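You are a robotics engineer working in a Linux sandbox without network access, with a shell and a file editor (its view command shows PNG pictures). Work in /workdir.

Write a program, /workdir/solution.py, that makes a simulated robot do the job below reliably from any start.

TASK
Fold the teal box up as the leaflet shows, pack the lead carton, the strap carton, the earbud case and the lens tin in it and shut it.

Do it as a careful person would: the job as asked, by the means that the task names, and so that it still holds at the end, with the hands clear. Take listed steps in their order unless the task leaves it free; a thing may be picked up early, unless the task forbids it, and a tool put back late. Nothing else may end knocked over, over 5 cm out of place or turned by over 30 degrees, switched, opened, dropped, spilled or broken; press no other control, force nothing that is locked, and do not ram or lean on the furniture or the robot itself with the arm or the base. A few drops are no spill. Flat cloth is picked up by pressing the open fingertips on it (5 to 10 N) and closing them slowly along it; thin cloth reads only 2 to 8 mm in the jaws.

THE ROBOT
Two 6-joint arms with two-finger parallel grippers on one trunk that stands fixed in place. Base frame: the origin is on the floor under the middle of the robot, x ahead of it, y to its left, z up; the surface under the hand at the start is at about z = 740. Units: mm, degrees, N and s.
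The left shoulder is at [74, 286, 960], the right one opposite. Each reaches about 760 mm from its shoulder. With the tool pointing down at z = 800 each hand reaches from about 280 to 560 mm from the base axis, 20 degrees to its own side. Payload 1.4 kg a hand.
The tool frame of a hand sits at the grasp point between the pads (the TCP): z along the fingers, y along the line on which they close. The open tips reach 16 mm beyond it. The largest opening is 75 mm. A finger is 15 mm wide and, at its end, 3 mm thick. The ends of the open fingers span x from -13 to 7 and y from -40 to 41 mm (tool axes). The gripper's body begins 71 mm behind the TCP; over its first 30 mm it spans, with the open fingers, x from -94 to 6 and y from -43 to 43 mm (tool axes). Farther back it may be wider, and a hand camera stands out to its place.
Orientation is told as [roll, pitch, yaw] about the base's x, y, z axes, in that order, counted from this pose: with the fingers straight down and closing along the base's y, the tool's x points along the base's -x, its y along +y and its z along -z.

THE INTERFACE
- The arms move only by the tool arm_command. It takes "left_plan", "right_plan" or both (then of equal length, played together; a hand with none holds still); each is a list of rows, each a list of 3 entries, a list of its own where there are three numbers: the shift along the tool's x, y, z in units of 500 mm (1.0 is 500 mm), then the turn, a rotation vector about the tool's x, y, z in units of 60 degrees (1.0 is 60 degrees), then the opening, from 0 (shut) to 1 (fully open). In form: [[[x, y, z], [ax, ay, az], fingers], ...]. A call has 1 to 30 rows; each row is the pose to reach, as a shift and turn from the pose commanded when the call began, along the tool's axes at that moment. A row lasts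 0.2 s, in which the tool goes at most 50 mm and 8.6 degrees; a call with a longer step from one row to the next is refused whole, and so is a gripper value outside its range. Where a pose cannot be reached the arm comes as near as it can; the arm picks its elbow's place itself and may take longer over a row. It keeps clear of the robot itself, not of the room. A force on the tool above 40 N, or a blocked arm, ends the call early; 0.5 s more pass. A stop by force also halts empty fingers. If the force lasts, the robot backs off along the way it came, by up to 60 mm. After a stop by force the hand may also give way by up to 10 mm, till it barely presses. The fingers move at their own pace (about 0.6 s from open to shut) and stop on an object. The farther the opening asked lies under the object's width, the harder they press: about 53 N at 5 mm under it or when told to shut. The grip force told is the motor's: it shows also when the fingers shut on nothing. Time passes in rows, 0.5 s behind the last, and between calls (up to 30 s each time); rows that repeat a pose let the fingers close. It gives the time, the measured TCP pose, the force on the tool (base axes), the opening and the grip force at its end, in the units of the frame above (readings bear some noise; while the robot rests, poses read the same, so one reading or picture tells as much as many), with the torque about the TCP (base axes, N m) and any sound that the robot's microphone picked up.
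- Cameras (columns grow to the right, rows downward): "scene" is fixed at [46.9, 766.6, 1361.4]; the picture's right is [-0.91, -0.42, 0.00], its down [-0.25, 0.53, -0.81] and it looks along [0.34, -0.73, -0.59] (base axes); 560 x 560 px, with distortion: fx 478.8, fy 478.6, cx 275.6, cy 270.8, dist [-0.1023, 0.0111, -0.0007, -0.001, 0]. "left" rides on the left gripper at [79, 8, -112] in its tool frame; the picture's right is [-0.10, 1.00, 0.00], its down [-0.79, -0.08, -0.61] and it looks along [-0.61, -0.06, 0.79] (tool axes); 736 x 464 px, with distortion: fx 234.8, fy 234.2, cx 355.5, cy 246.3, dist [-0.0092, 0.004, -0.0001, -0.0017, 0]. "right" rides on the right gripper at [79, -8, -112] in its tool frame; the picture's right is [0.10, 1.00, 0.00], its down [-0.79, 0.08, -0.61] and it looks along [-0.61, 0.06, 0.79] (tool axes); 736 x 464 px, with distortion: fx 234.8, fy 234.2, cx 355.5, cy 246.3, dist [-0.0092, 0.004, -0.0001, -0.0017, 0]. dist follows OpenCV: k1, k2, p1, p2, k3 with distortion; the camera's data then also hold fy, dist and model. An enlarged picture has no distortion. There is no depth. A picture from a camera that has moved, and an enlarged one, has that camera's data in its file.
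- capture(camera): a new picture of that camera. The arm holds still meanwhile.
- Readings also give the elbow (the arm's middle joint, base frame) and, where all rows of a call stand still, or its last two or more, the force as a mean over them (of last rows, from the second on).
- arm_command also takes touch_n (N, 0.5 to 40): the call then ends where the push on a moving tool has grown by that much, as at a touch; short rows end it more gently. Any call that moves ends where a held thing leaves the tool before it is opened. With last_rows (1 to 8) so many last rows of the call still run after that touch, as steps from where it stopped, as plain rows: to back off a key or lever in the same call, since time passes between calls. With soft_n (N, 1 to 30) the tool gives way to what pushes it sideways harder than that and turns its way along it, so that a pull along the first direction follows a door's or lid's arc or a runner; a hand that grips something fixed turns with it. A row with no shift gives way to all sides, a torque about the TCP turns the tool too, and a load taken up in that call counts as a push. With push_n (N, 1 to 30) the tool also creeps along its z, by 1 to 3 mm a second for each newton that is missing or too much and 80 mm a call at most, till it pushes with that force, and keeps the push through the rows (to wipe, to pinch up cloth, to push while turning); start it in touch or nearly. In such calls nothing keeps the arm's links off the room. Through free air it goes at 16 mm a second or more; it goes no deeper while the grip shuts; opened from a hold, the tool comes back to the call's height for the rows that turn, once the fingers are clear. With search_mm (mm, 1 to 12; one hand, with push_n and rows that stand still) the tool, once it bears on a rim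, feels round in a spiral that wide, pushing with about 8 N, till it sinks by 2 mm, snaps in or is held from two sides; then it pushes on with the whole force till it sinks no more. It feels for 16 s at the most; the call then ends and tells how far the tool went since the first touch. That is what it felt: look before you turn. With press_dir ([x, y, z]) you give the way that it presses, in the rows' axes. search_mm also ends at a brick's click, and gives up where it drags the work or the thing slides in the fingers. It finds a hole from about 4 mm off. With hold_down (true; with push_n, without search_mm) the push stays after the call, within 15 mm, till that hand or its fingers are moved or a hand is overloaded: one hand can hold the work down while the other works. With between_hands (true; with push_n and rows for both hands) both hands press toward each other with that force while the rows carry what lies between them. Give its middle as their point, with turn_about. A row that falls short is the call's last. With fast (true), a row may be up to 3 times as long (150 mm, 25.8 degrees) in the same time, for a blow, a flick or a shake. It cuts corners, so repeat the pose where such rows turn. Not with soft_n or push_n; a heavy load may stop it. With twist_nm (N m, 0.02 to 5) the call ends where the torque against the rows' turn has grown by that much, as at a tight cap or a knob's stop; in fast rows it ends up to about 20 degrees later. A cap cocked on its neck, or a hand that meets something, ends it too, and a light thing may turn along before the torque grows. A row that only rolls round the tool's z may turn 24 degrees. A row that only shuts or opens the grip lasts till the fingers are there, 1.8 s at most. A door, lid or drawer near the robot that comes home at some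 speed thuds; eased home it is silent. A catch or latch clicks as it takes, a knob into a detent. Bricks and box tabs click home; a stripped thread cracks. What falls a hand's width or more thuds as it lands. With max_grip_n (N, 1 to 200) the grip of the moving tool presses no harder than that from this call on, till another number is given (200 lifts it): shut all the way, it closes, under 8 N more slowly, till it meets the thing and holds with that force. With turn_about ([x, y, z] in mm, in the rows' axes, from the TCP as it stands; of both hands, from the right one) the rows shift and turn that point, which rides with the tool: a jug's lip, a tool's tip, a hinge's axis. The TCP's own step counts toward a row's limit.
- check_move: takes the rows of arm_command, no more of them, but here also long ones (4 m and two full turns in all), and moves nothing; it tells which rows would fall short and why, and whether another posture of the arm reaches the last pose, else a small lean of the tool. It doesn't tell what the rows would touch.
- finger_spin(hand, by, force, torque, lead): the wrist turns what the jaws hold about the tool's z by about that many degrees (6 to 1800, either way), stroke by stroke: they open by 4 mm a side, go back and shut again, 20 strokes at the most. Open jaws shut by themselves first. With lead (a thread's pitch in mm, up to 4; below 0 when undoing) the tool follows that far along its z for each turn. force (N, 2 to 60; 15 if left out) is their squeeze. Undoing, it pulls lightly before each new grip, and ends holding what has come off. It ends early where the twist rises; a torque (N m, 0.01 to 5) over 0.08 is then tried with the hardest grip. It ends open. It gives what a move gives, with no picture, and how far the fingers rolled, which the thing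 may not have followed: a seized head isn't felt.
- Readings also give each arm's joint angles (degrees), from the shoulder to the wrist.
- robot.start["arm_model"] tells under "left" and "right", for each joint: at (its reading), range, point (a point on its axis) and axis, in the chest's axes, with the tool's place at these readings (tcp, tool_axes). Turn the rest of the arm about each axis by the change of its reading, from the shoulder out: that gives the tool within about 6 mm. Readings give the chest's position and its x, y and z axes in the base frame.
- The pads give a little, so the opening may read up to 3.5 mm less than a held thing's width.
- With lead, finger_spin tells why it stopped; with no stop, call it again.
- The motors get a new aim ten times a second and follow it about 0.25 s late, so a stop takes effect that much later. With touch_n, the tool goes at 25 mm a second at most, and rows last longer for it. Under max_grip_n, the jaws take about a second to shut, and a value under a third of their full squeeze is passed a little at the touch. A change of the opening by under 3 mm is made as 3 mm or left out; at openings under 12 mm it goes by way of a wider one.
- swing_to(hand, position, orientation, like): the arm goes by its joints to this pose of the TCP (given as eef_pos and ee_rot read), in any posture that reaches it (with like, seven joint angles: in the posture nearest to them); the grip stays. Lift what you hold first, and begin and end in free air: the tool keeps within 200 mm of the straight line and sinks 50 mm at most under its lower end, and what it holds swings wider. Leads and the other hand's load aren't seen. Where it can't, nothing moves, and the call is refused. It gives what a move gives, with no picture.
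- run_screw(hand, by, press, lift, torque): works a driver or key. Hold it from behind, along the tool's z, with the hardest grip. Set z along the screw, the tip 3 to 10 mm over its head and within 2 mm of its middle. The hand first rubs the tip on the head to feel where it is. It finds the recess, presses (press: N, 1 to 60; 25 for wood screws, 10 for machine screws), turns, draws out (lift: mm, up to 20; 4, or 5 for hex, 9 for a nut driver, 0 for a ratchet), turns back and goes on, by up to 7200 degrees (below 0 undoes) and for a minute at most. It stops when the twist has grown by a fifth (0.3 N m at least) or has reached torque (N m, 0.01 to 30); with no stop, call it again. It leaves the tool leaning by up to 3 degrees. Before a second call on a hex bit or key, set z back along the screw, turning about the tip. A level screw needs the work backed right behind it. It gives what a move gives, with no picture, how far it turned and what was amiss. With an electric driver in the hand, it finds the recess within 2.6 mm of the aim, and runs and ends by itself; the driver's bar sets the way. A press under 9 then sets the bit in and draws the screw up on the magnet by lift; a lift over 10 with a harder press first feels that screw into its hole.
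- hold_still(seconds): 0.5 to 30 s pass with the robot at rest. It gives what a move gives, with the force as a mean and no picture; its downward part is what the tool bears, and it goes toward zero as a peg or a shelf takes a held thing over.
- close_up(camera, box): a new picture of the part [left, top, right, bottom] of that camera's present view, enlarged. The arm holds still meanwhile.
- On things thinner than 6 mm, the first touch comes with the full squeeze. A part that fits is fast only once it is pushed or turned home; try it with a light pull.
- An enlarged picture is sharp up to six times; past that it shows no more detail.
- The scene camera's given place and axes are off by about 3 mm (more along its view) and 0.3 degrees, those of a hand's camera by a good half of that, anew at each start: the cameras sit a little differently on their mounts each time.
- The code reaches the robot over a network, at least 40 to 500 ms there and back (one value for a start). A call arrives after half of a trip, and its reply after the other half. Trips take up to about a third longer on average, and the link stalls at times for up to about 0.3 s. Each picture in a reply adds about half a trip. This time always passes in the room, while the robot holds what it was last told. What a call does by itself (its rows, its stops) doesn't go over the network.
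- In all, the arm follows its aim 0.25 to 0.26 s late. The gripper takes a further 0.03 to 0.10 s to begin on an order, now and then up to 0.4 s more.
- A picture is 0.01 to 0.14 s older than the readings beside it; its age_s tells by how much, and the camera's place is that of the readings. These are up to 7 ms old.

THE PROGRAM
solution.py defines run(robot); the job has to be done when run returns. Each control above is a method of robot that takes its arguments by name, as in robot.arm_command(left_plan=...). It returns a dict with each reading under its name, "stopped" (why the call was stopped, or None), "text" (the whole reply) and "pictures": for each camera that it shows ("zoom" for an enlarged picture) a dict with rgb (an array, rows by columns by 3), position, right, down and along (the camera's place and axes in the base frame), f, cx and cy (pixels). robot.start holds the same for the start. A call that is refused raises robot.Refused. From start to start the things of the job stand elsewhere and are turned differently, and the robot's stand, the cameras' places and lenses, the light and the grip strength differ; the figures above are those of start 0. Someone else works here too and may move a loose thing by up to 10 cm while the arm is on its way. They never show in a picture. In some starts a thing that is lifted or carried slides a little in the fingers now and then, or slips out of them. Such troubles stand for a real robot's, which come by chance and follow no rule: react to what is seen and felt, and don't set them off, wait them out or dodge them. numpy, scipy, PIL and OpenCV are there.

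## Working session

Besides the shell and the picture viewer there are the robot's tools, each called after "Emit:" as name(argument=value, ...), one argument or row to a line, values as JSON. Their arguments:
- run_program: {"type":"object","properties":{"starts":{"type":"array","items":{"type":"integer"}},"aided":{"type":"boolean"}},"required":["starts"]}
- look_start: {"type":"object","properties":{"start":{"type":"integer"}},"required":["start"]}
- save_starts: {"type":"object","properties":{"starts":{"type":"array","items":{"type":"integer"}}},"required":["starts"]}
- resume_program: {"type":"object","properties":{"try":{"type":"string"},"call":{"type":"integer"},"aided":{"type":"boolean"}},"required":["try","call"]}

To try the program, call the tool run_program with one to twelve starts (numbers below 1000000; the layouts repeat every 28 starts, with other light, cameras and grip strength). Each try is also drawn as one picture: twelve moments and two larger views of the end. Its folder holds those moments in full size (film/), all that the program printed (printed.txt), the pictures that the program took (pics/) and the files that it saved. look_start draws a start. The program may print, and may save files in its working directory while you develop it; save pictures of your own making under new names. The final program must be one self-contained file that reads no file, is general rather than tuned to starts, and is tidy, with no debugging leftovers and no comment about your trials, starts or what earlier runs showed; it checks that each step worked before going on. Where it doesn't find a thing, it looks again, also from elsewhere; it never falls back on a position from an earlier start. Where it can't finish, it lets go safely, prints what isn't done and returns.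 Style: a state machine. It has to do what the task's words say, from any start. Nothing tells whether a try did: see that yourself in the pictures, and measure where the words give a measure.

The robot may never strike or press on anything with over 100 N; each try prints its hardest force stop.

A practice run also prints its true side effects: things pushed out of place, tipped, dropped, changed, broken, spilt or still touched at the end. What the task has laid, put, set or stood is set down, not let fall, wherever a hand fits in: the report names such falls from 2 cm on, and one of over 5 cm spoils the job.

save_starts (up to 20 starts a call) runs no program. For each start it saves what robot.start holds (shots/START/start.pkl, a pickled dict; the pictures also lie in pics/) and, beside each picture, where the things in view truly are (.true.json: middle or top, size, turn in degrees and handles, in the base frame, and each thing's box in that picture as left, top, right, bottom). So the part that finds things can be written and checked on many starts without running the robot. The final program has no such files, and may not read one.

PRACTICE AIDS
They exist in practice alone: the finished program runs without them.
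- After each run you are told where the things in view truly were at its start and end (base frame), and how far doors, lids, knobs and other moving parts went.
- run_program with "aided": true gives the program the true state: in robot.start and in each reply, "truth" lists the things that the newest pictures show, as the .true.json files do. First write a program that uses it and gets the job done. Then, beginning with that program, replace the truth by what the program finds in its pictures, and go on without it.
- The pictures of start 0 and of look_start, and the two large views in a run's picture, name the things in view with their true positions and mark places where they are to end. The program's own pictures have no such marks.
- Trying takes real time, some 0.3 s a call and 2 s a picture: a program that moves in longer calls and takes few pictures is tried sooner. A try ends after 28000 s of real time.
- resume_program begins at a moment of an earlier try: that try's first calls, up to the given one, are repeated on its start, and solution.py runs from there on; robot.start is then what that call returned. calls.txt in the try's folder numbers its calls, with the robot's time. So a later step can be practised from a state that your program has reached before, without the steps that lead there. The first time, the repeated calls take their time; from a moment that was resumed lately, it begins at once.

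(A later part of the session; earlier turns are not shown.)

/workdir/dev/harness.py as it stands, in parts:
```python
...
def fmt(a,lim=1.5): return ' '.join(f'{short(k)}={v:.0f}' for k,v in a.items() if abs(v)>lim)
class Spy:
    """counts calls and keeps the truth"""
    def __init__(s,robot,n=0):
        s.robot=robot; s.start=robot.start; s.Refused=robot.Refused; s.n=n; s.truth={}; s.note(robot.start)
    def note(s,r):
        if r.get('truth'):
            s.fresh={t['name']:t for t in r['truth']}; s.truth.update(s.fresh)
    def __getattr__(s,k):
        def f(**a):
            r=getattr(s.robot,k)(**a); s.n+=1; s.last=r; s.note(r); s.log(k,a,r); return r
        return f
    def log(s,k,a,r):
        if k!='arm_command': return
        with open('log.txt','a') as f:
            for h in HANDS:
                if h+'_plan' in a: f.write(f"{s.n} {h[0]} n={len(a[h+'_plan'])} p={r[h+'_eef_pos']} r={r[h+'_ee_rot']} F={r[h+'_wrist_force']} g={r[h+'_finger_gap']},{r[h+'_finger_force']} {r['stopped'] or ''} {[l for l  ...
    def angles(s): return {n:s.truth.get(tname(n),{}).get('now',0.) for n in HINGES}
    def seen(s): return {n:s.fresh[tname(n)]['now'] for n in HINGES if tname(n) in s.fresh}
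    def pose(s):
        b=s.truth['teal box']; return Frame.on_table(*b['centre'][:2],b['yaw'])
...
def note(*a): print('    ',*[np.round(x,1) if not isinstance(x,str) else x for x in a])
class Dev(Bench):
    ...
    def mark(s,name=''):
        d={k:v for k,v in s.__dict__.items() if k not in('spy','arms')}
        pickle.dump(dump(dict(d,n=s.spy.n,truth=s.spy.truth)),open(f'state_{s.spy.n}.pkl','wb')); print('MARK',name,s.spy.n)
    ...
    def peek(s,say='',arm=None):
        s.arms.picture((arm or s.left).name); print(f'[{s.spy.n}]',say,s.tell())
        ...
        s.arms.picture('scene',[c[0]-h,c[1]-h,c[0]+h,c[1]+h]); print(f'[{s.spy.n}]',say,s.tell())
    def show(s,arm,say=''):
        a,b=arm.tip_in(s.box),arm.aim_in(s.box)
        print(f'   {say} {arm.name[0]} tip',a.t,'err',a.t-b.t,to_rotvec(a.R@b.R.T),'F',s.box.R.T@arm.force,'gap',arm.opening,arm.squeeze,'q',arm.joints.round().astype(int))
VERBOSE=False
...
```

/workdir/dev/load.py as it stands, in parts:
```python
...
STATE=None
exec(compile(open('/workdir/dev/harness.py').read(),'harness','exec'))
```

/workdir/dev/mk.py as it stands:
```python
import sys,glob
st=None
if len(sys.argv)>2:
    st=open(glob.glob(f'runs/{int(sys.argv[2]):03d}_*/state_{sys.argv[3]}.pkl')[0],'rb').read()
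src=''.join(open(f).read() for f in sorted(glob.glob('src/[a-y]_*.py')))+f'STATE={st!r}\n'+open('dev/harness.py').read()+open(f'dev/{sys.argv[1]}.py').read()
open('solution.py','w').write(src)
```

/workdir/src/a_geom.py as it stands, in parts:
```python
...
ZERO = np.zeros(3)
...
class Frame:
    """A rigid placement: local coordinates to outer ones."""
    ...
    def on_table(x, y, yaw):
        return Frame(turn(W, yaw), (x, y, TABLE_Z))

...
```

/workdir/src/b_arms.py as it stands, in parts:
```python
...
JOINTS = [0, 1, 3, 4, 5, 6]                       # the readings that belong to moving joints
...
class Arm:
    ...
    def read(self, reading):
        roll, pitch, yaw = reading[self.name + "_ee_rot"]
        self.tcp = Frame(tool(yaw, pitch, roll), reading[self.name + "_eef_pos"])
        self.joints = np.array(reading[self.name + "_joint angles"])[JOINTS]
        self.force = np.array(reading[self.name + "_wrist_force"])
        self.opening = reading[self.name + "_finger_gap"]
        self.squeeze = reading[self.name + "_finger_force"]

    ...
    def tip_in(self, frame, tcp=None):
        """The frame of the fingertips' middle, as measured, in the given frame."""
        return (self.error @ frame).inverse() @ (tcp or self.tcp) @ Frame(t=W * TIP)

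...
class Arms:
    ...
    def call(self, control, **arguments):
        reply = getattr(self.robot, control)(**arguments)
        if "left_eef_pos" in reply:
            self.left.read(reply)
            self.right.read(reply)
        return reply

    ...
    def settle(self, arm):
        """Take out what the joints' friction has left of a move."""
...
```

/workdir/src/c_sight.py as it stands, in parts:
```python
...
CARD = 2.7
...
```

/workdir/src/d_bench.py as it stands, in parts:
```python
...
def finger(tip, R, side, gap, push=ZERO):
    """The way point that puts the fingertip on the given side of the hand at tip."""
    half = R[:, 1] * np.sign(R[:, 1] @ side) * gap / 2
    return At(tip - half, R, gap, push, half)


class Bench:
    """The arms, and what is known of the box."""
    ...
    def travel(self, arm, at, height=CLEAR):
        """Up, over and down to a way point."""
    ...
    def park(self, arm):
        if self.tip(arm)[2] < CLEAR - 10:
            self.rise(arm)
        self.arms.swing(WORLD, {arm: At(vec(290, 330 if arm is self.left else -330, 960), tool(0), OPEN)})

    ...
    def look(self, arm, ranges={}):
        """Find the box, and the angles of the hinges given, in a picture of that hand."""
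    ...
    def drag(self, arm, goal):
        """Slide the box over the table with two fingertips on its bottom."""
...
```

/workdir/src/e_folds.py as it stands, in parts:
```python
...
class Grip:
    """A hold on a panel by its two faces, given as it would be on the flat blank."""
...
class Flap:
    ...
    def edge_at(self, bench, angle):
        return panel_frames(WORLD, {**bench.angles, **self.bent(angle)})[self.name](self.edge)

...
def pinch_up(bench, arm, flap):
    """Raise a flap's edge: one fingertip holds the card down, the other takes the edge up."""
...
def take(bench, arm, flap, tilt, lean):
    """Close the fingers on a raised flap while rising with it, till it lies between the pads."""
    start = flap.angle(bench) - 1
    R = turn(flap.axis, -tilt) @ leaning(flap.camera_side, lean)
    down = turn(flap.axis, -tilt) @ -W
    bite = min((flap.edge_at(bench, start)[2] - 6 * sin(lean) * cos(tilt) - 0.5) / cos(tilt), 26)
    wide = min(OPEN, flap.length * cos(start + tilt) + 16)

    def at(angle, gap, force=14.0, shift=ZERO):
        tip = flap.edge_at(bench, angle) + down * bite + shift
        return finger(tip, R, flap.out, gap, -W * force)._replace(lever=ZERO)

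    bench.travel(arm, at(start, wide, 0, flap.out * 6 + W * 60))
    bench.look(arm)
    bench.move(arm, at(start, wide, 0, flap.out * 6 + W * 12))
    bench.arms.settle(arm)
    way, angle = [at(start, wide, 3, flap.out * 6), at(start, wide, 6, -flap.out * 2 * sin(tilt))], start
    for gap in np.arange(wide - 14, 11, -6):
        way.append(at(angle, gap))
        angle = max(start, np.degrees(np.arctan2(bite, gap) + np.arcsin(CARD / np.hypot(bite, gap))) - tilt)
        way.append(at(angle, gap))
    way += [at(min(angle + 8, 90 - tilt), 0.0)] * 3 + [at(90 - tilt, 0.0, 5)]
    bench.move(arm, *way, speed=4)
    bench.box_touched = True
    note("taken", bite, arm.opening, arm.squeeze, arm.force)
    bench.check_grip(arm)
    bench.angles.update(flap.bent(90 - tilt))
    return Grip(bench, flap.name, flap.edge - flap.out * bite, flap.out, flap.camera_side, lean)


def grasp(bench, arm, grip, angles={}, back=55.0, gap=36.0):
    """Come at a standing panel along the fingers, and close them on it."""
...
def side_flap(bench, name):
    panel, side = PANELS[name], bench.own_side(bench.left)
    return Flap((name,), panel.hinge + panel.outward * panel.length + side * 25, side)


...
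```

View /workdir/tmp/a.png

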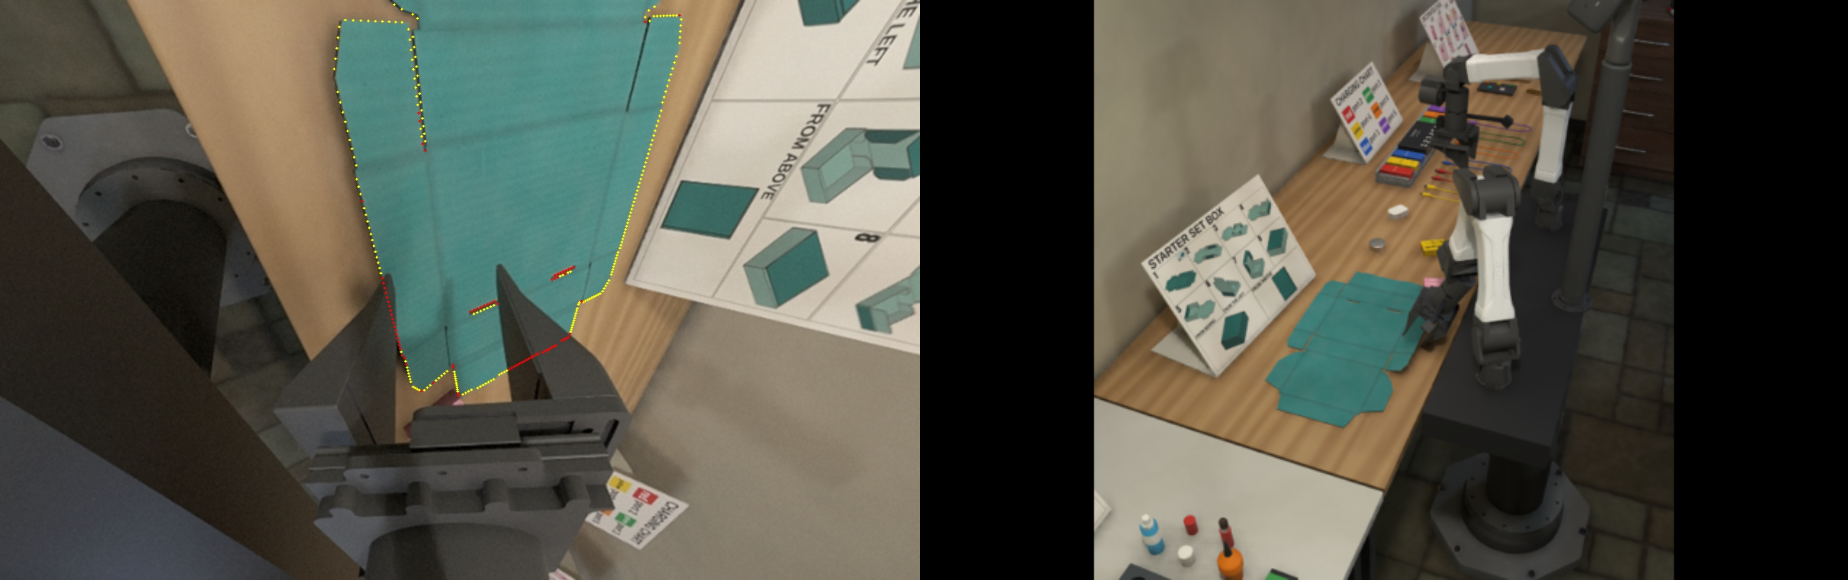

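```bash
cd /workdir; python3 - <<'E'
s=open('/workdir/dev/harness.py').read()
s=s.replace('''{r['stopped'] or ''} {[l''','''{jerr(h,r)} {r['stopped'] or ''} {[l''')
s=s.replace('class Spy:','''def jerr(h,r):
    try: a=getattr(DEV,h); q=np.array(r[h+'_joint angles'])[JOINTS]; return f'q={q.round().astype(int)} e={q-a.aim}'
    except NameError: return ''
class Spy:''')
s=s.replace("    def show(s,","""    def stepwise(s,on=True):
        real=Bench.move
        def move(arm,*way,**o):
            for at in way: real(s,arm,at,**o); s.show(arm)
        s.move=move if on else real.__get__(s)
    def show(s,""").replace("arm.joints.round().astype(int))","arm.joints.round().astype(int),arm.joints-arm.aim)")
open('/workdir/dev/harness.py','w').write(s)
E
cat > dev/e20.py <<'E'
def run(robot):
    G=Dev(robot); G.stepwise(); L=G.left
    flap=side_flap(G,'left side')
    try: take(G,L,flap,30,0)
    except Trouble as e: print(e)
    G.peek()
E
python3 dev/mk.py e20 42 30
```

```text
(no output)
```

Emit:
resume_program(
  try="042_start26",
  call=30,
  aided=true,
)

```text
start 26: the program ran to its end; ended at 64 s after 13 calls; force stops 1, the hardest at 40 N; side effects: none; picture: runs/043_start26/film.png
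truly, at the start (base frame, mm): teal box middle [451.0, 101.0, 741.0], turned 1.0 degrees; lead carton middle [348.0, -240.0, 750.0], turned 31.0 degrees; teal box inside top [451.0, 102.0, 743.0], turned 1.0 degrees; strap carton middle [307.0, -84.0, 748.0], turned 18.0 degrees; earbud case middle [502.0, -375.0, 750.0], turned 60.0 degrees; lens tin middle [497.0, -198.0, 749.0], turned 52.0 degrees; teal box left front ear middle [331.0, -5.0, 741.0], turned to -0.0 degrees (shut 90.0, open 0.0); teal box left side middle [328.0, 98.0, 741.0], turned to 0.0 degrees (shut 90.0, open 0.0); teal box front wall middle [454.0, -3.0, 741.0], turned to -0.0 degrees (shut 90.0, open 0.0); teal box left back ear middle [326.0, 200.0, 741.0], turned to 0.0 degrees (shut 90.0, open 0.0); teal box wall top middle [455.0, -32.0, 741.0], turned to -0.0 degrees (shut 90.0, open 0.0); teal box inner wall middle [455.0, -62.0, 741.0], turned to -0.0 degrees (shut 90.0, open 0.0); teal box back wall middle [449.0, 204.0, 741.0], turned to -0.0 degrees (shut 90.0, open 0.0); yellow lead middle [337.0, -535.0, 742.0]; small yellow plug middle [457.0, -511.0, 744.0], turned -90.0 degrees; teal box left lid wing middle [334.0, 302.0, 741.0], turned to 0.0 degrees (shut 90.0, open 0.0)
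truly, at the end (base frame, mm): teal box middle [412.0, 113.0, 741.0], turned 1.0 degrees; lead carton middle [348.0, -240.0, 750.0], turned 31.0 degrees; teal box inside top [412.0, 115.0, 743.0], turned 1.0 degrees; strap carton middle [290.0, -87.0, 748.0], turned 19.0 degrees; earbud case middle [502.0, -375.0, 750.0], turned 60.0 degrees; lens tin middle [497.0, -198.0, 749.0], turned 52.0 degrees; teal box left side middle [290.0, 110.0, 749.0], turned to 15.2 degrees (shut 90.0, open 0.0); teal box left back ear middle [288.0, 213.0, 749.0], turned to 0.2 degrees (shut 90.0, open 0.0); teal box left front ear middle [292.0, 8.0, 748.0], turned to -0.0 degrees (shut 90.0, open 0.0); teal box back wall middle [410.0, 216.0, 742.0], turned to 0.1 degrees (shut 90.0, open 0.0); teal box left lid wing middle [295.0, 315.0, 742.0], turned to 0.1 degrees (shut 90.0, open 0.0); teal box front wall middle [414.0, 10.0, 742.0], turned to 0.4 degrees (shut 90.0, open 0.0); teal box wall top middle [415.0, -20.0, 742.0], turned to 0.1 degrees (shut 90.0, open 0.0); teal box lid middle [407.0, 314.0, 742.0], turned to -0.1 degrees (shut 90.0, open 0.0); teal box inner wall middle [416.0, -50.0, 742.0], turned to 0.0 degrees (shut 90.0, open 0.0); teal box right side middle [535.0, 116.0, 742.0], turned to 0.4 degrees (shut 90.0, open 0.0)
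truly, parts that move: teal box left front ear turns from 90 (shut) to 0 (open) degrees: -0 at the start, -0 to -0 on the way, -0 at the end; teal box left side turns from 90 (shut) to 0 (open) degrees: 0 at the start, 0 to 46.2 on the way, 15.2 at the end; teal box front wall turns from 90 (shut) to 0 (open) degrees: -0 at the start, -0 to 0.4 on the way, 0.4 at the end; teal box left back ear turns from 90 (shut) to 0 (open) degrees: 0 at the start, 0 to 0.2 on the way, 0.2 at the end; teal box wall top turns from 90 (shut) to 0 (open) degrees: -0 at the start, -0 to 0.1 on the way, 0.1 at the end; teal box inner wall turns from 90 (shut) to 0 (open) degrees: -0 at the start, -0 to -0 on the way, 0 at the end; teal box back wall turns from 90 (shut) to 0 (open) degrees: -0 at the start, -0 to 0.2 on the way, 0.1 at the end; teal box left lid wing turns from 90 (shut) to 0 (open) degrees: 0 at the start, 0 to 0.1 on the way, 0.1 at the end
    l tip [-113.3   24.2   70.4] err [ 0.8 -0.5  0.3] [-0.1 -0.5  0.3] F [ 3.  -1.1 -0.7] gap 75.0 0.1 q [ 35  12 127  34  80 -53] [ 0.1 -0.3  0.3 -0.5  0.3  0.4]
    l tip [-106.8   20.4  124.6] err [ 7.2 -4.3  4.6] [-1.1 -1.9  0.3] F [ 0.9 -0.1 -0.5] gap 75.0 0.0 q [ 35   6 120  46  80 -54] [-0.  -0.6 -0.3 -1.3  0.3  0.3]
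    l tip [-126.8   29.4   72.4] err [-3.8  4.4 -1.4] [1.  0.8 0.4] F [-0.2  0.4  0.6] gap 53.0 0.0 q [ 56   6 143  16 114 -36] [ 0.1  0.1  0.1  1.2 -0.   0.5]
    l tip [-128.    31.6   23.4] err [-4.9  6.6 -2.4] [0.8 1.1 0.5] F [-0.1  0.   0.9] gap 53.0 0.1 q [ 56  18 146   2 114 -36] [-0.1 -0.1  0.5  1.1 -0.4  0.6]
    l tip [-126.6   30.2   14.4] err [-3.6  5.2  0.7] [1.2 0.2 0.4] F [-2.4  0.2 10.5] gap 52.8 0.1 q [ 57  20 146  -1 115 -36] [ 0.3 -0.3  0.2  1.5  0.6  0.7]
    l tip [-125.7   29.8   13.1] err [-9.7  4.8 -0.7] [ 1.7  1.8 -0.9] F [-7.6  2.  17.3] gap 52.8 0.0 q [ 56  21 146   0 113 -38] [ 0.9 -0.6  0.3  2.8 -0.6  0.1]
    l tip [-129.6   29.5    9.7] err [-6.5  4.5 -0.6] [ 1.3  0.9 -0.7] F [-1.9  0.3 21.4] gap 38.8 0.1 q [ 57  21 147  -2 114 -36] [ 0.7 -0.3  0.6  1.4  0.  -0.1]
    l tip [-129.6   29.6    9.7] err [-6.5  4.6 -0.6] [ 1.3  0.8 -0.5] F [-3.8 -0.2 21.6] gap 38.8 0.1 q [ 57  21 147  -3 114 -36] [ 0.7 -0.3  0.6  1.3  0.   0.1]
a move ended early: stopped in row 1 (left hand): the force on the tool passed its limit at 40 N (the readings are from after the stop); the commanded pose is now the measured one
[43]  LS=15 [412 113 741] 1.0
```

```bash
cd /workdir; cat > dev/e20.py <<'E'
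def run(robot):
    G=Dev(robot); L=G.left; G.park(G.right)
    G.drag(G.left,Frame.on_table(400,120,0)); G.mark()
    real=Bench.move
    def move(arm,*way,**o):
        real(G,arm,*way,**o)
        if arm.opening<67 or arm.tip_in(G.box).t[2]>12: G.peek(f'{arm.tip_in(G.box).t} {arm.opening} {arm.squeeze} {arm.force}')
    G.move=move
    flap=side_flap(G,'left side'); pinch_up(G,L,flap)
E
python3 dev/mk.py e20
```

```text
(no output)
```

Emit:
run_program(
  starts=[26],
  aided=true,
)

```text
start 26: the program ran to its end; ended at 52 s after 36 calls; force stops 0; side effects: none; picture: runs/044_start26/film.png
truly, at the start (base frame, mm): teal box middle [451.0, 101.0, 741.0], turned 1.0 degrees; lead carton middle [348.0, -240.0, 750.0], turned 31.0 degrees; teal box inside top [451.0, 102.0, 743.0], turned 1.0 degrees; strap carton middle [307.0, -84.0, 748.0], turned 18.0 degrees; earbud case middle [502.0, -375.0, 750.0], turned 60.0 degrees; lens tin middle [497.0, -198.0, 749.0], turned 52.0 degrees; teal box left front ear middle [331.0, -5.0, 741.0], turned to -0.0 degrees (shut 90.0, open 0.0); teal box left side middle [328.0, 98.0, 741.0], turned to 0.0 degrees (shut 90.0, open 0.0); teal box front wall middle [454.0, -3.0, 741.0], turned to -0.0 degrees (shut 90.0, open 0.0); teal box left back ear middle [326.0, 200.0, 741.0], turned to 0.0 degrees (shut 90.0, open 0.0); teal box wall top middle [455.0, -32.0, 741.0], turned to -0.0 degrees (shut 90.0, open 0.0); teal box inner wall middle [455.0, -62.0, 741.0], turned to -0.0 degrees (shut 90.0, open 0.0); teal box back wall middle [449.0, 204.0, 741.0], turned to -0.0 degrees (shut 90.0, open 0.0); yellow lead middle [337.0, -535.0, 742.0]; small yellow plug middle [457.0,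 -511.0, 744.0], turned -90.0 degrees; teal box left lid wing middle [334.0, 302.0, 741.0], turned to 0.0 degrees (shut 90.0, open 0.0)
truly, at the end (base frame, mm): teal box middle [412.0, 112.0, 741.0], turned 1.0 degrees; lead carton middle [348.0, -240.0, 750.0], turned 31.0 degrees; teal box inside top [412.0, 114.0, 743.0], turned 1.0 degrees; strap carton middle [290.0, -87.0, 748.0], turned 19.0 degrees; earbud case middle [502.0, -375.0, 750.0], turned 60.0 degrees; lens tin middle [497.0, -198.0, 749.0], turned 52.0 degrees; teal box left side middle [290.0, 111.0, 748.0], turned to 14.9 degrees (shut 90.0, open 0.0); teal box left back ear middle [288.0, 213.0, 748.0], turned to 0.3 degrees (shut 90.0, open 0.0); teal box left front ear middle [291.0, 8.0, 748.0], turned to -0.0 degrees (shut 90.0, open 0.0); teal box back wall middle [410.0, 216.0, 742.0], turned to 0.1 degrees (shut 90.0, open 0.0); teal box left lid wing middle [297.0, 315.0, 742.0], turned to 0.1 degrees (shut 90.0, open 0.0); teal box front wall middle [413.0, 9.0, 742.0], turned to 0.3 degrees (shut 90.0, open 0.0); teal box wall top middle [414.0, -21.0, 742.0], turned to 0.0 degrees (shut 90.0, open 0.0); teal box lid middle [409.0, 314.0, 742.0], turned to -0.1 degrees (shut 90.0, open 0.0); teal box inner wall middle [414.0, -50.0, 742.0], turned to 0.0 degrees (shut 90.0, open 0.0); teal box right side middle [535.0, 114.0, 742.0], turned to 0.4 degrees (shut 90.0, open 0.0)
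truly, parts that move: teal box left front ear turns from 90 (shut) to 0 (open) degrees: -0 at the start, -0 to -0 on the way, -0 at the end; teal box left side turns from 90 (shut) to 0 (open) degrees: 0 at the start, 0 to 45.8 on the way, 14.9 at the end; teal box front wall turns from 90 (shut) to 0 (open) degrees: -0 at the start, -0 to 0.3 on the way, 0.3 at the end; teal box left back ear turns from 90 (shut) to 0 (open) degrees: 0 at the start, 0 to 0.3 on the way, 0.3 at the end; teal box wall top turns from 90 (shut) to 0 (open) degrees: -0 at the start, -0 to 0.1 on the way, 0 at the end; teal box inner wall turns from 90 (shut) to 0 (open) degrees: -0 at the start, -0 to -0 on the way, 0 at the end; teal box back wall turns from 90 (shut) to 0 (open) degrees: -0 at the start, -0 to 0.2 on the way, 0.1 at the end; teal box left lid wing turns from 90 (shut) to 0 (open) degrees: 0 at the start, 0 to 0.1 on the way, 0.1 at the end
     drag [ 6.3 -1.8 12.1] 17.3
     drag [ 6.4 -2.8 13. ] 19.4
MARK  12
[14] [ -7.7  29.1 121.6] 50.0 0.2 [ 0.3 -0.1 -2. ]  [416 112 742] 1.0 
[17] [-121.9   29.1   61.6] 75.0 0.1 [ 0.1 -0.3  2. ]  [416 112 742] 1.0 
[27] [-121.5   30.2    4.6] 61.5 7.1 [-1.7 -1.  25.5] LS=7 [411 112 741] 1.0 
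     squeeze 44 12 9.6 7.1 [-1.7 -1.  25.5]
[29] [-113.8   27.6   24. ] 48.8 13.3 [-2.9  0.4 25.2] LS=46 [411 112 741] 1.0 
     rolled -3.1 13.3 [-2.9  0.4 25.2]
[31] [-119.5   27.1   19.8] 48.5 12.5 [ 2.8 -1.  21.9] LS=34 [411 112 741] 1.0 
[33] [-130.7   27.2   29.5] 74.2 0.0 [ 2.5 -1.8  2. ] LS=15 [411 112 741] 1.0 
[35] [-121.8   25.9   72.8] 74.5 0.1 [ 2.7 -1.8 -0.4] LS=15 [412 112 741] 1.0 
[36] l 200 0.91 LS=16 | true LS=15 [412 112 741] 1.0
```

```bash
cd /workdir; python3 - <<'E'
s=open('/workdir/src/e_folds.py').read()
a=s.index('    def at(angle, gap, force=14.0'); b=s.index('    bench.box_touched = True\n    note("taken"')
s=s[:a]+'''    def at(angle, gap, force=np.interp(start + tilt, (15, 45), (13, 4)), shift=ZERO):
        tip = flap.edge_at(bench, angle) + down * bite + shift
        return finger(tip, R, flap.out, gap, -W * force)._replace(lever=ZERO)

    bench.travel(arm, at(start, wide, 0, flap.out * 6 + W * 60))
    bench.look(arm)
    bench.move(arm, at(start, wide, 0, flap.out * 6 + W * 12))
    bench.arms.settle(arm)
    way, angle = [at(start, wide, 2, flap.out * 6), at(start, wide - 10)], start
    for gap in np.arange(wide - 14, 12, -3.5):
        way.append(at(angle, gap))
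        angle = max(start, np.degrees(np.arctan2(bite, gap) + np.arcsin(CARD / np.hypot(bite, gap))) - tilt)
    way += [at(min(angle + 5, 90 - tilt), 0.0)] * 3 + [at(90 - tilt, 0.0, 4)]
    bench.move(arm, *way, speed=4)
'''+s[b:]
open('/workdir/src/e_folds.py','w').write(s)
E
cat > dev/e20.py <<'E'
def run(robot):
    G=Dev(robot); L=G.left; n='left side'
    flap=side_flap(G,n); grip=take(G,L,flap,15,0); G.peek('taken')
    def rel(a,say):
        G.move(L,*[grip.at({n:a},60)]*4); G.peek(say); 
    rel(75,'opened at 75')
    G.arms.call('hold_still',seconds=5); G.peek('5 s later')
    G.move(L,grip.at({n:75},60,back=50)); G.angles[n]=55; G.look(L,{n:(20,80)})
    grip=Grip(G,n,flap.edge-flap.out*25,flap.out,flap.camera_side,0)
    grasp(G,L,grip,{n:70})
    G.move(L,*[grip.at({n:a},push=-W*4) for a in (80,95,95)],spin=4); G.peek('95')
    G.move(L,*[grip.at({n:a},push=-W*4) for a in (85,85)],spin=4); G.peek('85'); rel(85,'opened at 85')
    G.move(L,*[grip.at({n:a},push=-W*4) for a in (85,85,95,110,110)],spin=4); G.peek('110'); rel(110,'opened at 110')
    G.move(L,*[grip.at({n:a},push=-W*4) for a in (100,100,110,110)],spin=4); G.arms.call('hold_still',seconds=5); G.peek('110 held'); rel(110,'opened at 110')
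    G.move(L,*[grip.at({n:a},push=-W*4) for a in (90,90,80,80)],spin=4); G.peek('80'); rel(80,'opened at 80')
    G.move(L,*[grip.at({n:a},push=-W*4) for a in (80,80,70,60,60)],spin=4); G.peek('60'); rel(60,'opened at 60')
    G.arms.call('hold_still',seconds=30); G.peek('30 s later')
E
python3 dev/mk.py e20 42 30
```

```text
(no output)
```

Emit:
resume_program(
  try="042_start26",
  call=30,
  aided=true,
)

```text
start 26: the program crashed; ended at 82 s after 21 calls; force stops 0; side effects: none; picture: runs/045_start26/film.png
truly, at the start (base frame, mm): teal box middle [451.0, 101.0, 741.0], turned 1.0 degrees; lead carton middle [348.0, -240.0, 750.0], turned 31.0 degrees; teal box inside top [451.0, 102.0, 743.0], turned 1.0 degrees; strap carton middle [307.0, -84.0, 748.0], turned 18.0 degrees; earbud case middle [502.0, -375.0, 750.0], turned 60.0 degrees; lens tin middle [497.0, -198.0, 749.0], turned 52.0 degrees; teal box left front ear middle [331.0, -5.0, 741.0], turned to -0.0 degrees (shut 90.0, open 0.0); teal box left side middle [328.0, 98.0, 741.0], turned to 0.0 degrees (shut 90.0, open 0.0); teal box front wall middle [454.0, -3.0, 741.0], turned to -0.0 degrees (shut 90.0, open 0.0); teal box left back ear middle [326.0, 200.0, 741.0], turned to 0.0 degrees (shut 90.0, open 0.0); teal box wall top middle [455.0, -32.0, 741.0], turned to -0.0 degrees (shut 90.0, open 0.0); teal box inner wall middle [455.0, -62.0, 741.0], turned to -0.0 degrees (shut 90.0, open 0.0); teal box back wall middle [449.0, 204.0, 741.0], turned to -0.0 degrees (shut 90.0, open 0.0); yellow lead middle [337.0, -535.0, 742.0]; small yellow plug middle [457.0, -511.0, 744.0], turned -90.0 degrees; teal box left lid wing middle [334.0, 302.0, 741.0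], turned to 0.0 degrees (shut 90.0, open 0.0)
truly, at the end (base frame, mm): teal box middle [447.0, 115.0, 741.0], turned 6.0 degrees; lead carton middle [348.0, -240.0, 750.0], turned 31.0 degrees; teal box inside top [447.0, 117.0, 743.0], turned 6.0 degrees; strap carton middle [288.0, -88.0, 748.0], turned 19.0 degrees; earbud case middle [502.0, -375.0, 750.0], turned 60.0 degrees; lens tin middle [497.0, -198.0, 749.0], turned 52.0 degrees; teal box left side middle [328.0, 104.0, 753.0], turned to 26.1 degrees (shut 90.0, open 0.0); teal box left back ear middle [318.0, 206.0, 753.0], turned to 0.2 degrees (shut 90.0, open 0.0); teal box left front ear middle [338.0, 2.0, 753.0], turned to -0.0 degrees (shut 90.0, open 0.0); teal box back wall middle [438.0, 218.0, 742.0], turned to 0.0 degrees (shut 90.0, open 0.0); teal box left lid wing middle [316.0, 308.0, 742.0], turned to 0.2 degrees (shut 90.0, open 0.0); teal box front wall middle [457.0, 12.0, 742.0], turned to 0.0 degrees (shut 90.0, open 0.0); teal box wall top middle [460.0, -17.0, 742.0], turned to 0.1 degrees (shut 90.0, open 0.0); teal box lid middle [428.0, 316.0, 742.0], turned to -0.0 degrees (shut 90.0, open 0.0); teal box inner wall middle [463.0, -47.0, 742.0], turned to 0.0 degrees (shut 90.0, open 0.0); teal box right side middle [570.0, 127.0, 742.0], turned to 0.4 degrees (shut 90.0, open 0.0)
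truly, parts that move: teal box left front ear turns from 90 (shut) to 0 (open) degrees: -0 at the start, -0 to -0 on the way, -0 at the end; teal box left side turns from 90 (shut) to 0 (open) degrees: 0 at the start, 0 to 73.2 on the way, 26.1 at the end; teal box front wall turns from 90 (shut) to 0 (open) degrees: -0 at the start, -0 to 0.4 on the way, 0 at the end; teal box left back ear turns from 90 (shut) to 0 (open) degrees: 0 at the start, 0 to 0.2 on the way, 0.2 at the end; teal box wall top turns from 90 (shut) to 0 (open) degrees: -0 at the start, -0 to 0.1 on the way, 0.1 at the end; teal box inner wall turns from 90 (shut) to 0 (open) degrees: -0 at the start, -0 to -0 on the way, 0 at the end; teal box back wall turns from 90 (shut) to 0 (open) degrees: -0 at the start, -0 to 0.4 on the way, 0 at the end; teal box left lid wing turns from 90 (shut) to 0 (open) degrees: 0 at the start, 0 to 0.2 on the way, 0.2 at the end
     taken 12.9 2.0 56.8 [-2.   0.3  1.4]
[38] taken LS=73 [408 113 742] 1.0 
[40] opened at 75 LS=35 [424 114 742] 2.0 
[42] 5 s later LS=35 [424 114 742] 2.0 
[44] l 173 0.64 LS=34 | true LS=35 [424 114 742] 2.0 
Traceback (most recent call last):
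  File "solution.py", line 951, in run
    grasp(G,L,grip,{n:70})
    ~~~~~^^^^^^^^^^^^^^^^^
  File "solution.py", line 825, in grasp
    bench.check_grip(arm)
    ~~~~~~~~~~~~~~~~^^^^^
  File "solution.py", line 657, in check_grip
    raise Trouble(f"the {arm.name} hand has not got the card between its pads")
<run_path>.Trouble: the left hand has not got the card between its pads
```

```bash
cd /workdir; cat > dev/e20.py <<'E'
def run(robot):
    G=Dev(robot); L=G.left; n='left side'
    flap=side_flap(G,n); grip=take(G,L,flap,15,0); G.peek('taken'); G.mark()
    def rel(a,say):
        G.move(L,*[grip.at({n:a-k},g) for k,g in ((0,12),(0,12),(1,15),(2,18),(3,21))]); G.peek(say+' 21')
        G.move(L,*[grip.at({n:a-k},g) for k,g in ((4,24),(5,27),(6,30))]); G.peek(say+' 30')
        G.move(L,*[grip.at({n:a-k},g) for k,g in ((8,33),(10,36),(12,39),(15,42),(18,45))]); G.peek(say+' 45')
    rel(75,'opened at 75')
    grip=Grip(G,n,flap.edge-flap.out*22,flap.out,flap.camera_side,0)
    G.move(L,*[grip.at({n:60},g) for g in (45,0,0,0)])
    G.move(L,*[grip.at({n:a},push=-W*4) for a in (80,95,95)],spin=4); G.peek('95'); rel(95,'opened at 95')
    G.move(L,*[grip.at({n:a},push=-W*4) for a in (77,77,77,95,110,110)],spin=4); G.peek('110')
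    G.move(L,*[grip.at({n:a},push=-W*4) for a in (95,95)],spin=4); G.peek('95'); rel(95,'opened at 95')
    G.move(L,*[grip.at({n:a},push=-W*4) for a in (77,77,77,95,120,120)],spin=4); G.peek('120')
    G.move(L,*[grip.at({n:a},push=-W*4) for a in (90,90)],spin=4); G.peek('90')
    G.move(L,*[grip.at({n:90},g) for g in (12,12,20,30,40)]); G.peek('opened at 90')
    G.move(L,*[grip.at({n:a},push=-W*4) for a in (90,90,90,80,80)],spin=4); G.peek('80')
    G.move(L,*[grip.at({n:80},g) for g in (12,12,20,30,40)]); G.peek('opened at 80')
    G.arms.call('hold_still',seconds=30); G.peek('30 s later')
E
python3 dev/mk.py e20 42 30
```

```text
(no output)
```

Emit:
resume_program(
  try="042_start26",
  call=30,
  aided=true,
)

```text
start 26: the program ran to its end; ended at 136 s after 45 calls; force stops 0; side effects: none; picture: runs/046_start26/film.png
truly, at the start (base frame, mm): teal box middle [451.0, 101.0, 741.0], turned 1.0 degrees; lead carton middle [348.0, -240.0, 750.0], turned 31.0 degrees; teal box inside top [451.0, 102.0, 743.0], turned 1.0 degrees; strap carton middle [307.0, -84.0, 748.0], turned 18.0 degrees; earbud case middle [502.0, -375.0, 750.0], turned 60.0 degrees; lens tin middle [497.0, -198.0, 749.0], turned 52.0 degrees; teal box left front ear middle [331.0, -5.0, 741.0], turned to -0.0 degrees (shut 90.0, open 0.0); teal box left side middle [328.0, 98.0, 741.0], turned to 0.0 degrees (shut 90.0, open 0.0); teal box front wall middle [454.0, -3.0, 741.0], turned to -0.0 degrees (shut 90.0, open 0.0); teal box left back ear middle [326.0, 200.0, 741.0], turned to 0.0 degrees (shut 90.0, open 0.0); teal box wall top middle [455.0, -32.0, 741.0], turned to -0.0 degrees (shut 90.0, open 0.0); teal box inner wall middle [455.0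, -62.0, 741.0], turned to -0.0 degrees (shut 90.0, open 0.0); teal box back wall middle [449.0, 204.0, 741.0], turned to -0.0 degrees (shut 90.0, open 0.0); yellow lead middle [337.0, -535.0, 742.0]; small yellow plug middle [457.0, -511.0, 744.0], turned -90.0 degrees; teal box left lid wing middle [334.0, 302.0, 741.0], turned to 0.0 degrees (shut 90.0, open 0.0)
truly, at the end (base frame, mm): teal box middle [479.0, 106.0, 742.0], turned -1.0 degrees; lead carton middle [348.0, -240.0, 750.0], turned 31.0 degrees; teal box inside top [479.0, 108.0, 743.0], turned -1.0 degrees; strap carton middle [288.0, -88.0, 748.0], turned 19.0 degrees; earbud case middle [502.0, -375.0, 750.0], turned 60.0 degrees; lens tin middle [497.0, -198.0, 749.0], turned 52.0 degrees; teal box left side middle [359.0, 109.0, 754.0], turned to 28.4 degrees (shut 90.0, open 0.0); teal box left back ear middle [362.0, 212.0, 754.0], turned to 0.2 degrees (shut 90.0, open 0.0); teal box left front ear middle [357.0, 7.0, 754.0], turned to -0.0 degrees (shut 90.0, open 0.0); teal box left lid wing middle [372.0, 313.0, 742.0], turned to 0.1 degrees (shut 90.0, open 0.0); teal box back wall middle [482.0, 210.0, 742.0], turned to 0.0 degrees (shut 90.0, open 0.0); teal box front wall middle [477.0, 3.0, 742.0], turned to 0.0 degrees (shut 90.0, open 0.0); teal box wall top middle [476.0, -27.0, 742.0], turned to 0.1 degrees (shut 90.0, open 0.0); teal box lid middle [484.0, 308.0, 742.0], turned to -0.0 degrees (shut 90.0, open 0.0); teal box inner wall middle [476.0, -56.0, 742.0], turned to 0.1 degrees (shut 90.0, open 0.0); teal box right side middle [602.0, 104.0, 742.0], turned to 0.4 degrees (shut 90.0, open 0.0)
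truly, parts that move: teal box left front ear turns from 90 (shut) to 0 (open) degrees: -0 at the start, -0 to -0 on the way, -0 at the end; teal box left side turns from 90 (shut) to 0 (open) degrees: 0 at the start, 0 to 73.3 on the way, 28.4 at the end; teal box front wall turns from 90 (shut) to 0 (open) degrees: -0 at the start, -0 to 0.4 on the way, 0 at the end; teal box left back ear turns from 90 (shut) to 0 (open) degrees: 0 at the start, 0 to 0.2 on the way, 0.2 at the end; teal box wall top turns from 90 (shut) to 0 (open) degrees: -0 at the start, -0 to 0.1 on the way, 0.1 at the end; teal box inner wall turns from 90 (shut) to 0 (open) degrees: -0 at the start, -0 to 0.1 on the way, 0.1 at the end; teal box back wall turns from 90 (shut) to 0 (open) degrees: -0 at the start, -0 to 0.2 on the way, 0 at the end; teal box left lid wing turns from 90 (shut) to 0 (open) degrees: 0 at the start, 0 to 0.1 on the way, 0.1 at the end
     taken 12.9 2.0 56.8 [-2.5  0.   2.6]
[38] taken LS=73 [408 113 742] 1.0 
MARK  38
[40] opened at 75 21 LS=35 [430 113 742] 2.0 
[42] opened at 75 30 LS=35 [430 113 742] 2.0 
[44] opened at 75 45 LS=35 [430 113 742] 2.0 
[47] 95 LS=73 [441 109 741] 2.0 
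[49] opened at 95 21 LS=33 [452 110 741] 2.0 
[51] opened at 95 30 LS=33 [452 110 741] 2.0 
[53] opened at 95 45 LS=33 [452 110 741] 2.0 
[55] 110 LS=26 [470 107 741] 0.0 
[57] 95 LS=28 [470 107 741] 0.0 
[59] opened at 95 21 LS=30 [471 107 741] 0.0 
[61] opened at 95 30 LS=30 [471 107 741] 0.0 
[63] opened at 95 45 LS=30 [471 107 741] 0.0 
[65] 120 LS=20 [479 106 742] -1.0 
[67] 90 LS=28 [479 106 742] -1.0 
[69] opened at 90 LS=28 [479 106 742] -1.0 
[71] 80 LS=28 [479 106 742] -1.0 
[73] opened at 80 LS=28 [479 106 742] -1.0 
[75] 30 s later LS=28 [479 106 742] -1.0
```

```bash
cd /workdir; cat > dev/e20.py <<'E'
def run(robot):
    G=Dev(robot); L=G.left; n='left side'
    flap=side_flap(G,n); grip=Grip(G,n,flap.edge-flap.out*12.9,flap.out,flap.camera_side,0)
    def cyc(a0,top,back,pre=True):
        if pre: G.move(L,*[grip.at({n:a0})]*3)
        G.move(L,*[grip.at({n:a},push=-W*4) for a in ((a0+top)/2,top,top)],spin=4); G.peek(f'top {top}')
        G.move(L,*[grip.at({n:a},push=-W*1) for a in ((top+back)/2,back,back)],spin=4); G.peek(f'back {back}')
        G.move(L,*[grip.at({n:back},g) for g in (12,12,20,30,40)]); G.peek('open')
    cyc(75,95,72,False)
    grip=Grip(G,n,flap.edge-flap.out*25,flap.out,flap.camera_side,0); G.move(L,grip.at({n:72},40))
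    cyc(72,105,75); cyc(75,110,90); cyc(90,120,90); cyc(90,85,80); cyc(80,75,70); cyc(70,120,100); cyc(100,80,90)
    G.arms.call('hold_still',seconds=30); G.peek('30 s later')
E
python3 dev/mk.py e20 46 38
```

```text
(no output)
```

Emit:
resume_program(
  try="046_start26",
  call=38,
  aided=true,
)

```text
start 26: the program ran to its end; ended at 163 s after 58 calls; force stops 0; side effects: none; picture: runs/047_start26/film.png
truly, at the start (base frame, mm): teal box middle [451.0, 101.0, 741.0], turned 1.0 degrees; lead carton middle [348.0, -240.0, 750.0], turned 31.0 degrees; teal box inside top [451.0, 102.0, 743.0], turned 1.0 degrees; strap carton middle [307.0, -84.0, 748.0], turned 18.0 degrees; earbud case middle [502.0, -375.0, 750.0], turned 60.0 degrees; lens tin middle [497.0, -198.0, 749.0], turned 52.0 degrees; teal box left front ear middle [331.0, -5.0, 741.0], turned to -0.0 degrees (shut 90.0, open 0.0); teal box left side middle [328.0, 98.0, 741.0], turned to 0.0 degrees (shut 90.0, open 0.0); teal box front wall middle [454.0, -3.0, 741.0], turned to -0.0 degrees (shut 90.0, open 0.0); teal box left back ear middle [326.0, 200.0, 741.0], turned to 0.0 degrees (shut 90.0, open 0.0); teal box wall top middle [455.0, -32.0, 741.0], turned to -0.0 degrees (shut 90.0, open 0.0); teal box inner wall middle [455.0, -62.0, 741.0], turned to -0.0 degrees (shut 90.0, open 0.0); teal box back wall middle [449.0, 204.0, 741.0], turned to -0.0 degrees (shut 90.0, open 0.0); yellow lead middle [337.0, -535.0, 742.0]; small yellow plug middle [457.0, -511.0, 744.0], turned -90.0 degrees; teal box left lid wing middle [334.0, 302.0, 741.0], turned to 0.0 degrees (shut 90.0, open 0.0)
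truly, at the end (base frame, mm): teal box middle [429.0, 101.0, 741.0], turned 1.0 degrees; lead carton middle [348.0, -240.0, 750.0], turned 31.0 degrees; teal box inside top [429.0, 102.0, 743.0], turned 1.0 degrees; strap carton middle [286.0, -88.0, 748.0], turned 20.0 degrees; earbud case middle [502.0, -375.0, 750.0], turned 60.0 degrees; lens tin middle [497.0, -198.0, 749.0], turned 52.0 degrees; teal box left side middle [321.0, 99.0, 765.0], turned to 64.0 degrees (shut 90.0, open 0.0); teal box left back ear middle [320.0, 202.0, 765.0], turned to 0.2 degrees (shut 90.0, open 0.0); teal box left front ear middle [322.0, -3.0, 765.0], turned to -0.0 degrees (shut 90.0, open 0.0); teal box back wall middle [428.0, 204.0, 742.0], turned to 0.0 degrees (shut 90.0, open 0.0); teal box left lid wing middle [314.0, 304.0, 742.0], turned to 0.1 degrees (shut 90.0, open 0.0); teal box front wall middle [430.0, -3.0, 742.0], turned to 0.0 degrees (shut 90.0, open 0.0); teal box lid middle [427.0, 302.0, 742.0], turned to -0.0 degrees (shut 90.0, open 0.0); teal box wall top middle [431.0, -32.0, 742.0], turned to 0.1 degrees (shut 90.0, open 0.0); teal box inner wall middle [431.0, -62.0, 742.0], turned to 0.0 degrees (shut 90.0, open 0.0); teal box right side middle [552.0, 102.0, 742.0], turned to 0.3 degrees (shut 90.0, open 0.0)
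truly, parts that move: teal box left front ear turns from 90 (shut) to 0 (open) degrees: -0 at the start, -0 to -0 on the way, -0 at the end; teal box left side turns from 90 (shut) to 0 (open) degrees: 0 at the start, 0 to 114.8 on the way, 64 at the end; teal box front wall turns from 90 (shut) to 0 (open) degrees: -0 at the start, -0.1 to 0.4 on the way, 0 at the end; teal box left back ear turns from 90 (shut) to 0 (open) degrees: 0 at the start, 0 to 0.2 on the way, 0.2 at the end; teal box wall top turns from 90 (shut) to 0 (open) degrees: -0 at the start, -0 to 0.1 on the way, 0.1 at the end; teal box inner wall turns from 90 (shut) to 0 (open) degrees: -0 at the start, -0 to 0.1 on the way, 0 at the end; teal box back wall turns from 90 (shut) to 0 (open) degrees: -0 at the start, -0 to 0.7 on the way, 0 at the end; teal box left lid wing turns from 90 (shut) to 0 (open) degrees: 0 at the start, 0 to 0.1 on the way, 0.1 at the end
[40] top 95 LS=94 [408 113 741] 1.0 
[42] back 72 LS=71 [408 112 742] 1.0 
[44] open LS=47 [421 112 742] 1.0 
[48] top 105 LS=100 [426 107 741] 1.0 
[50] back 75 LS=71 [425 107 742] 0.0 
[52] open LS=53 [426 108 741] 0.0 
[55] top 110 LS=105 [429 106 741] 2.0 
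[57] back 90 LS=86 [426 104 741] 0.0 
[59] open LS=56 [434 106 742] 0.0 
[62] top 120 LS=112 [435 104 741] 1.0 
[64] back 90 LS=87 [419 109 741] 0.0 
[66] open LS=61 [427 109 741] 1.0 
[69] top 85 LS=80 [431 104 741] 1.0 
[71] back 80 LS=75 [431 104 741] 1.0 
[73] open LS=61 [431 104 741] 1.0 
[76] top 75 LS=70 [429 102 741] 1.0 
[78] back 70 LS=66 [429 102 741] 1.0 
[80] open LS=61 [429 102 741] 1.0 
[83] top 120 LS=115 [426 100 742] 1.0 
[85] back 100 LS=99 [414 106 741] 1.0 
[87] open LS=64 [428 107 742] 2.0 
[90] top 80 LS=76 [428 101 741] 0.0 
[92] back 90 LS=86 [428 101 741] 1.0 
[94] open LS=64 [429 101 741] 1.0 
[96] 30 s later LS=64 [429 101 741] 1.0
```

```bash
cd /workdir; cat > dev/e20.py <<'E'
def run(robot):
    G=Dev(robot); L=G.left; n='left side'
    flap=side_flap(G,n); grip=Grip(G,n,flap.edge-flap.out*12.9,flap.out,flap.camera_side,0)
    def cyc(a0,top,back,wait=0,rep=1,pre=True):
        if pre: G.move(L,*[grip.at({n:a0})]*3)
        for k in range(rep):
            G.move(L,*[grip.at({n:a},push=-W*4) for a in ((a0+top)/2,top,top)],spin=6)
            if k==0: G.peek(f'top {top} {L.force}')
            for _ in range(wait): G.arms.call('hold_still',seconds=30)
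            if wait: G.peek('waited')
            G.move(L,*[grip.at({n:a},push=-W*1) for a in ((top+back)/2,back,back)],spin=6)
        G.peek(f'back {back}')
        G.move(L,*[grip.at({n:back},g) for g in (12,12,20,30,40)]); G.peek('open'); G.box_touched=True
    cyc(75,100,60,pre=False)
    grip=Grip(G,n,flap.edge-flap.out*22,flap.out,flap.camera_side,0); G.move(L,grip.at({n:60},40))
    cyc(60,100,65,wait=2); cyc(65,100,65,rep=5); G.mark()
    cyc(65,135,80)
E
python3 dev/mk.py e20 46 38
```

```text
(no output)
```

Emit:
resume_program(
  try="046_start26",
  call=38,
  aided=true,
)

```text
start 26: the program crashed; ended at 170 s after 33 calls; force stops 0; side effects: order box left side is still touched; picture: runs/048_start26/film.png
truly, at the start (base frame, mm): teal box middle [451.0, 101.0, 741.0], turned 1.0 degrees; lead carton middle [348.0, -240.0, 750.0], turned 31.0 degrees; teal box inside top [451.0, 102.0, 743.0], turned 1.0 degrees; strap carton middle [307.0, -84.0, 748.0], turned 18.0 degrees; earbud case middle [502.0, -375.0, 750.0], turned 60.0 degrees; lens tin middle [497.0, -198.0, 749.0], turned 52.0 degrees; teal box left front ear middle [331.0, -5.0, 741.0], turned to -0.0 degrees (shut 90.0, open 0.0); teal box left side middle [328.0, 98.0, 741.0], turned to 0.0 degrees (shut 90.0, open 0.0); teal box front wall middle [454.0, -3.0, 741.0], turned to -0.0 degrees (shut 90.0, open 0.0); teal box left back ear middle [326.0, 200.0, 741.0], turned to 0.0 degrees (shut 90.0, open 0.0); teal box wall top middle [455.0, -32.0, 741.0], turned to -0.0 degrees (shut 90.0, open 0.0); teal box inner wall middle [455.0, -62.0, 741.0], turned to -0.0 degrees (shut 90.0, open 0.0); teal box back wall middle [449.0, 204.0, 741.0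], turned to -0.0 degrees (shut 90.0, open 0.0); yellow lead middle [337.0, -535.0, 742.0]; small yellow plug middle [457.0, -511.0, 744.0], turned -90.0 degrees; teal box left lid wing middle [334.0, 302.0, 741.0], turned to 0.0 degrees (shut 90.0, open 0.0)
truly, at the end (base frame, mm): teal box middle [413.0, 111.0, 742.0], turned 2.0 degrees; lead carton middle [348.0, -240.0, 750.0], turned 31.0 degrees; teal box inside top [413.0, 113.0, 743.0], turned 2.0 degrees; strap carton middle [283.0, -89.0, 748.0], turned 20.0 degrees; earbud case middle [502.0, -375.0, 750.0], turned 60.0 degrees; lens tin middle [497.0, -198.0, 749.0], turned 52.0 degrees; teal box left side middle [305.0, 108.0, 766.0], turned to 63.3 degrees (shut 90.0, open 0.0); teal box left back ear middle [302.0, 210.0, 765.0], turned to 0.1 degrees (shut 90.0, open 0.0); teal box left front ear middle [308.0, 5.0, 766.0], turned to -0.0 degrees (shut 90.0, open 0.0); teal box back wall middle [410.0, 214.0, 742.0], turned to 0.1 degrees (shut 90.0, open 0.0); teal box left lid wing middle [294.0, 312.0, 742.0], turned to 0.0 degrees (shut 90.0, open 0.0); teal box front wall middle [416.0, 8.0, 742.0], turned to 0.1 degrees (shut 90.0, open 0.0); teal box wall top middle [417.0, -22.0, 742.0], turned to 0.1 degrees (shut 90.0, open 0.0); teal box lid middle [407.0, 312.0, 742.0], turned to -0.0 degrees (shut 90.0, open 0.0); teal box inner wall middle [418.0, -51.0, 742.0], turned to 0.0 degrees (shut 90.0, open 0.0); teal box right side middle [536.0, 115.0, 742.0], turned to 0.3 degrees (shut 90.0, open 0.0)
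truly, parts that move: teal box left front ear turns from 90 (shut) to 0 (open) degrees: -0 at the start, -0 to -0 on the way, -0 at the end; teal box left side turns from 90 (shut) to 0 (open) degrees: 0 at the start, 0 to 99 on the way, 63.3 at the end; teal box front wall turns from 90 (shut) to 0 (open) degrees: -0 at the start, -0 to 0.4 on the way, 0.1 at the end; teal box left back ear turns from 90 (shut) to 0 (open) degrees: 0 at the start, 0 to 0.2 on the way, 0.1 at the end; teal box wall top turns from 90 (shut) to 0 (open) degrees: -0 at the start, -0 to 0.1 on the way, 0.1 at the end; teal box inner wall turns from 90 (shut) to 0 (open) degrees: -0 at the start, -0 to 0.1 on the way, 0 at the end; teal box back wall turns from 90 (shut) to 0 (open) degrees: -0 at the start, -0.1 to 0.4 on the way, 0.1 at the end; teal box left lid wing turns from 90 (shut) to 0 (open) degrees: 0 at the start, 0 to 0.1 on the way, 0 at the end
[40] top 100 [-3.6  0.   7.1] LS=99 [409 113 741] 1.0 
[42] back 60 LS=60 [407 111 742] 0.0 
[44] open LS=50 [408 111 742] 1.0 
[48] top 100 [-3.   0.5  7.5] LS=97 [416 109 741] 2.0 
[51] waited LS=98 [416 109 741] 1.0 
[53] back 65 LS=64 [409 111 742] 1.0 
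[55] open LS=57 [409 111 742] 1.0 
[58] top 100 [-2.   0.4  8.4] LS=97 [418 109 741] 2.0 
[68] back 65 LS=64 [411 109 742] 1.0 
[70] open LS=57 [411 110 742] 1.0 
MARK  70
Traceback (most recent call last):
  File "solution.py", line 958, in run
    cyc(65,135,80)
    ~~~^^^^^^^^^^^
  File "solution.py", line 948, in cyc
    G.move(L,*[grip.at({n:a},push=-W*4) for a in ((a0+top)/2,top,top)],spin=6)
    ~~~~~~^^^^^^^^^^^^^^^^^^^^^^^^^^^^^^^^^^^^^^^^^^^^^^^^^^^^^^^^^^^^^^^^^^^^
  File "solution.py", line 612, in move
    self.arms.move(self.box, {arm: way}, **options)
    ~~~~~~~~~~~~~~^^^^^^^^^^^^^^^^^^^^^^^^^^^^^^^^^
  File "solution.py", line 259, in move
    self.play({arm: arm.along(frame, own, counts) for arm, own in stations.items()}, **options)
                    ~~~~~~~~~^^^^^^^^^^^^^^^^^^^^
  File "solution.py", line 217, in along
    raise Trouble(f"the {self.name} hand cannot reach {frame(tip.t).round()}")
<run_path>.Trouble: the left hand cannot reach [335. 140. 762.]
```

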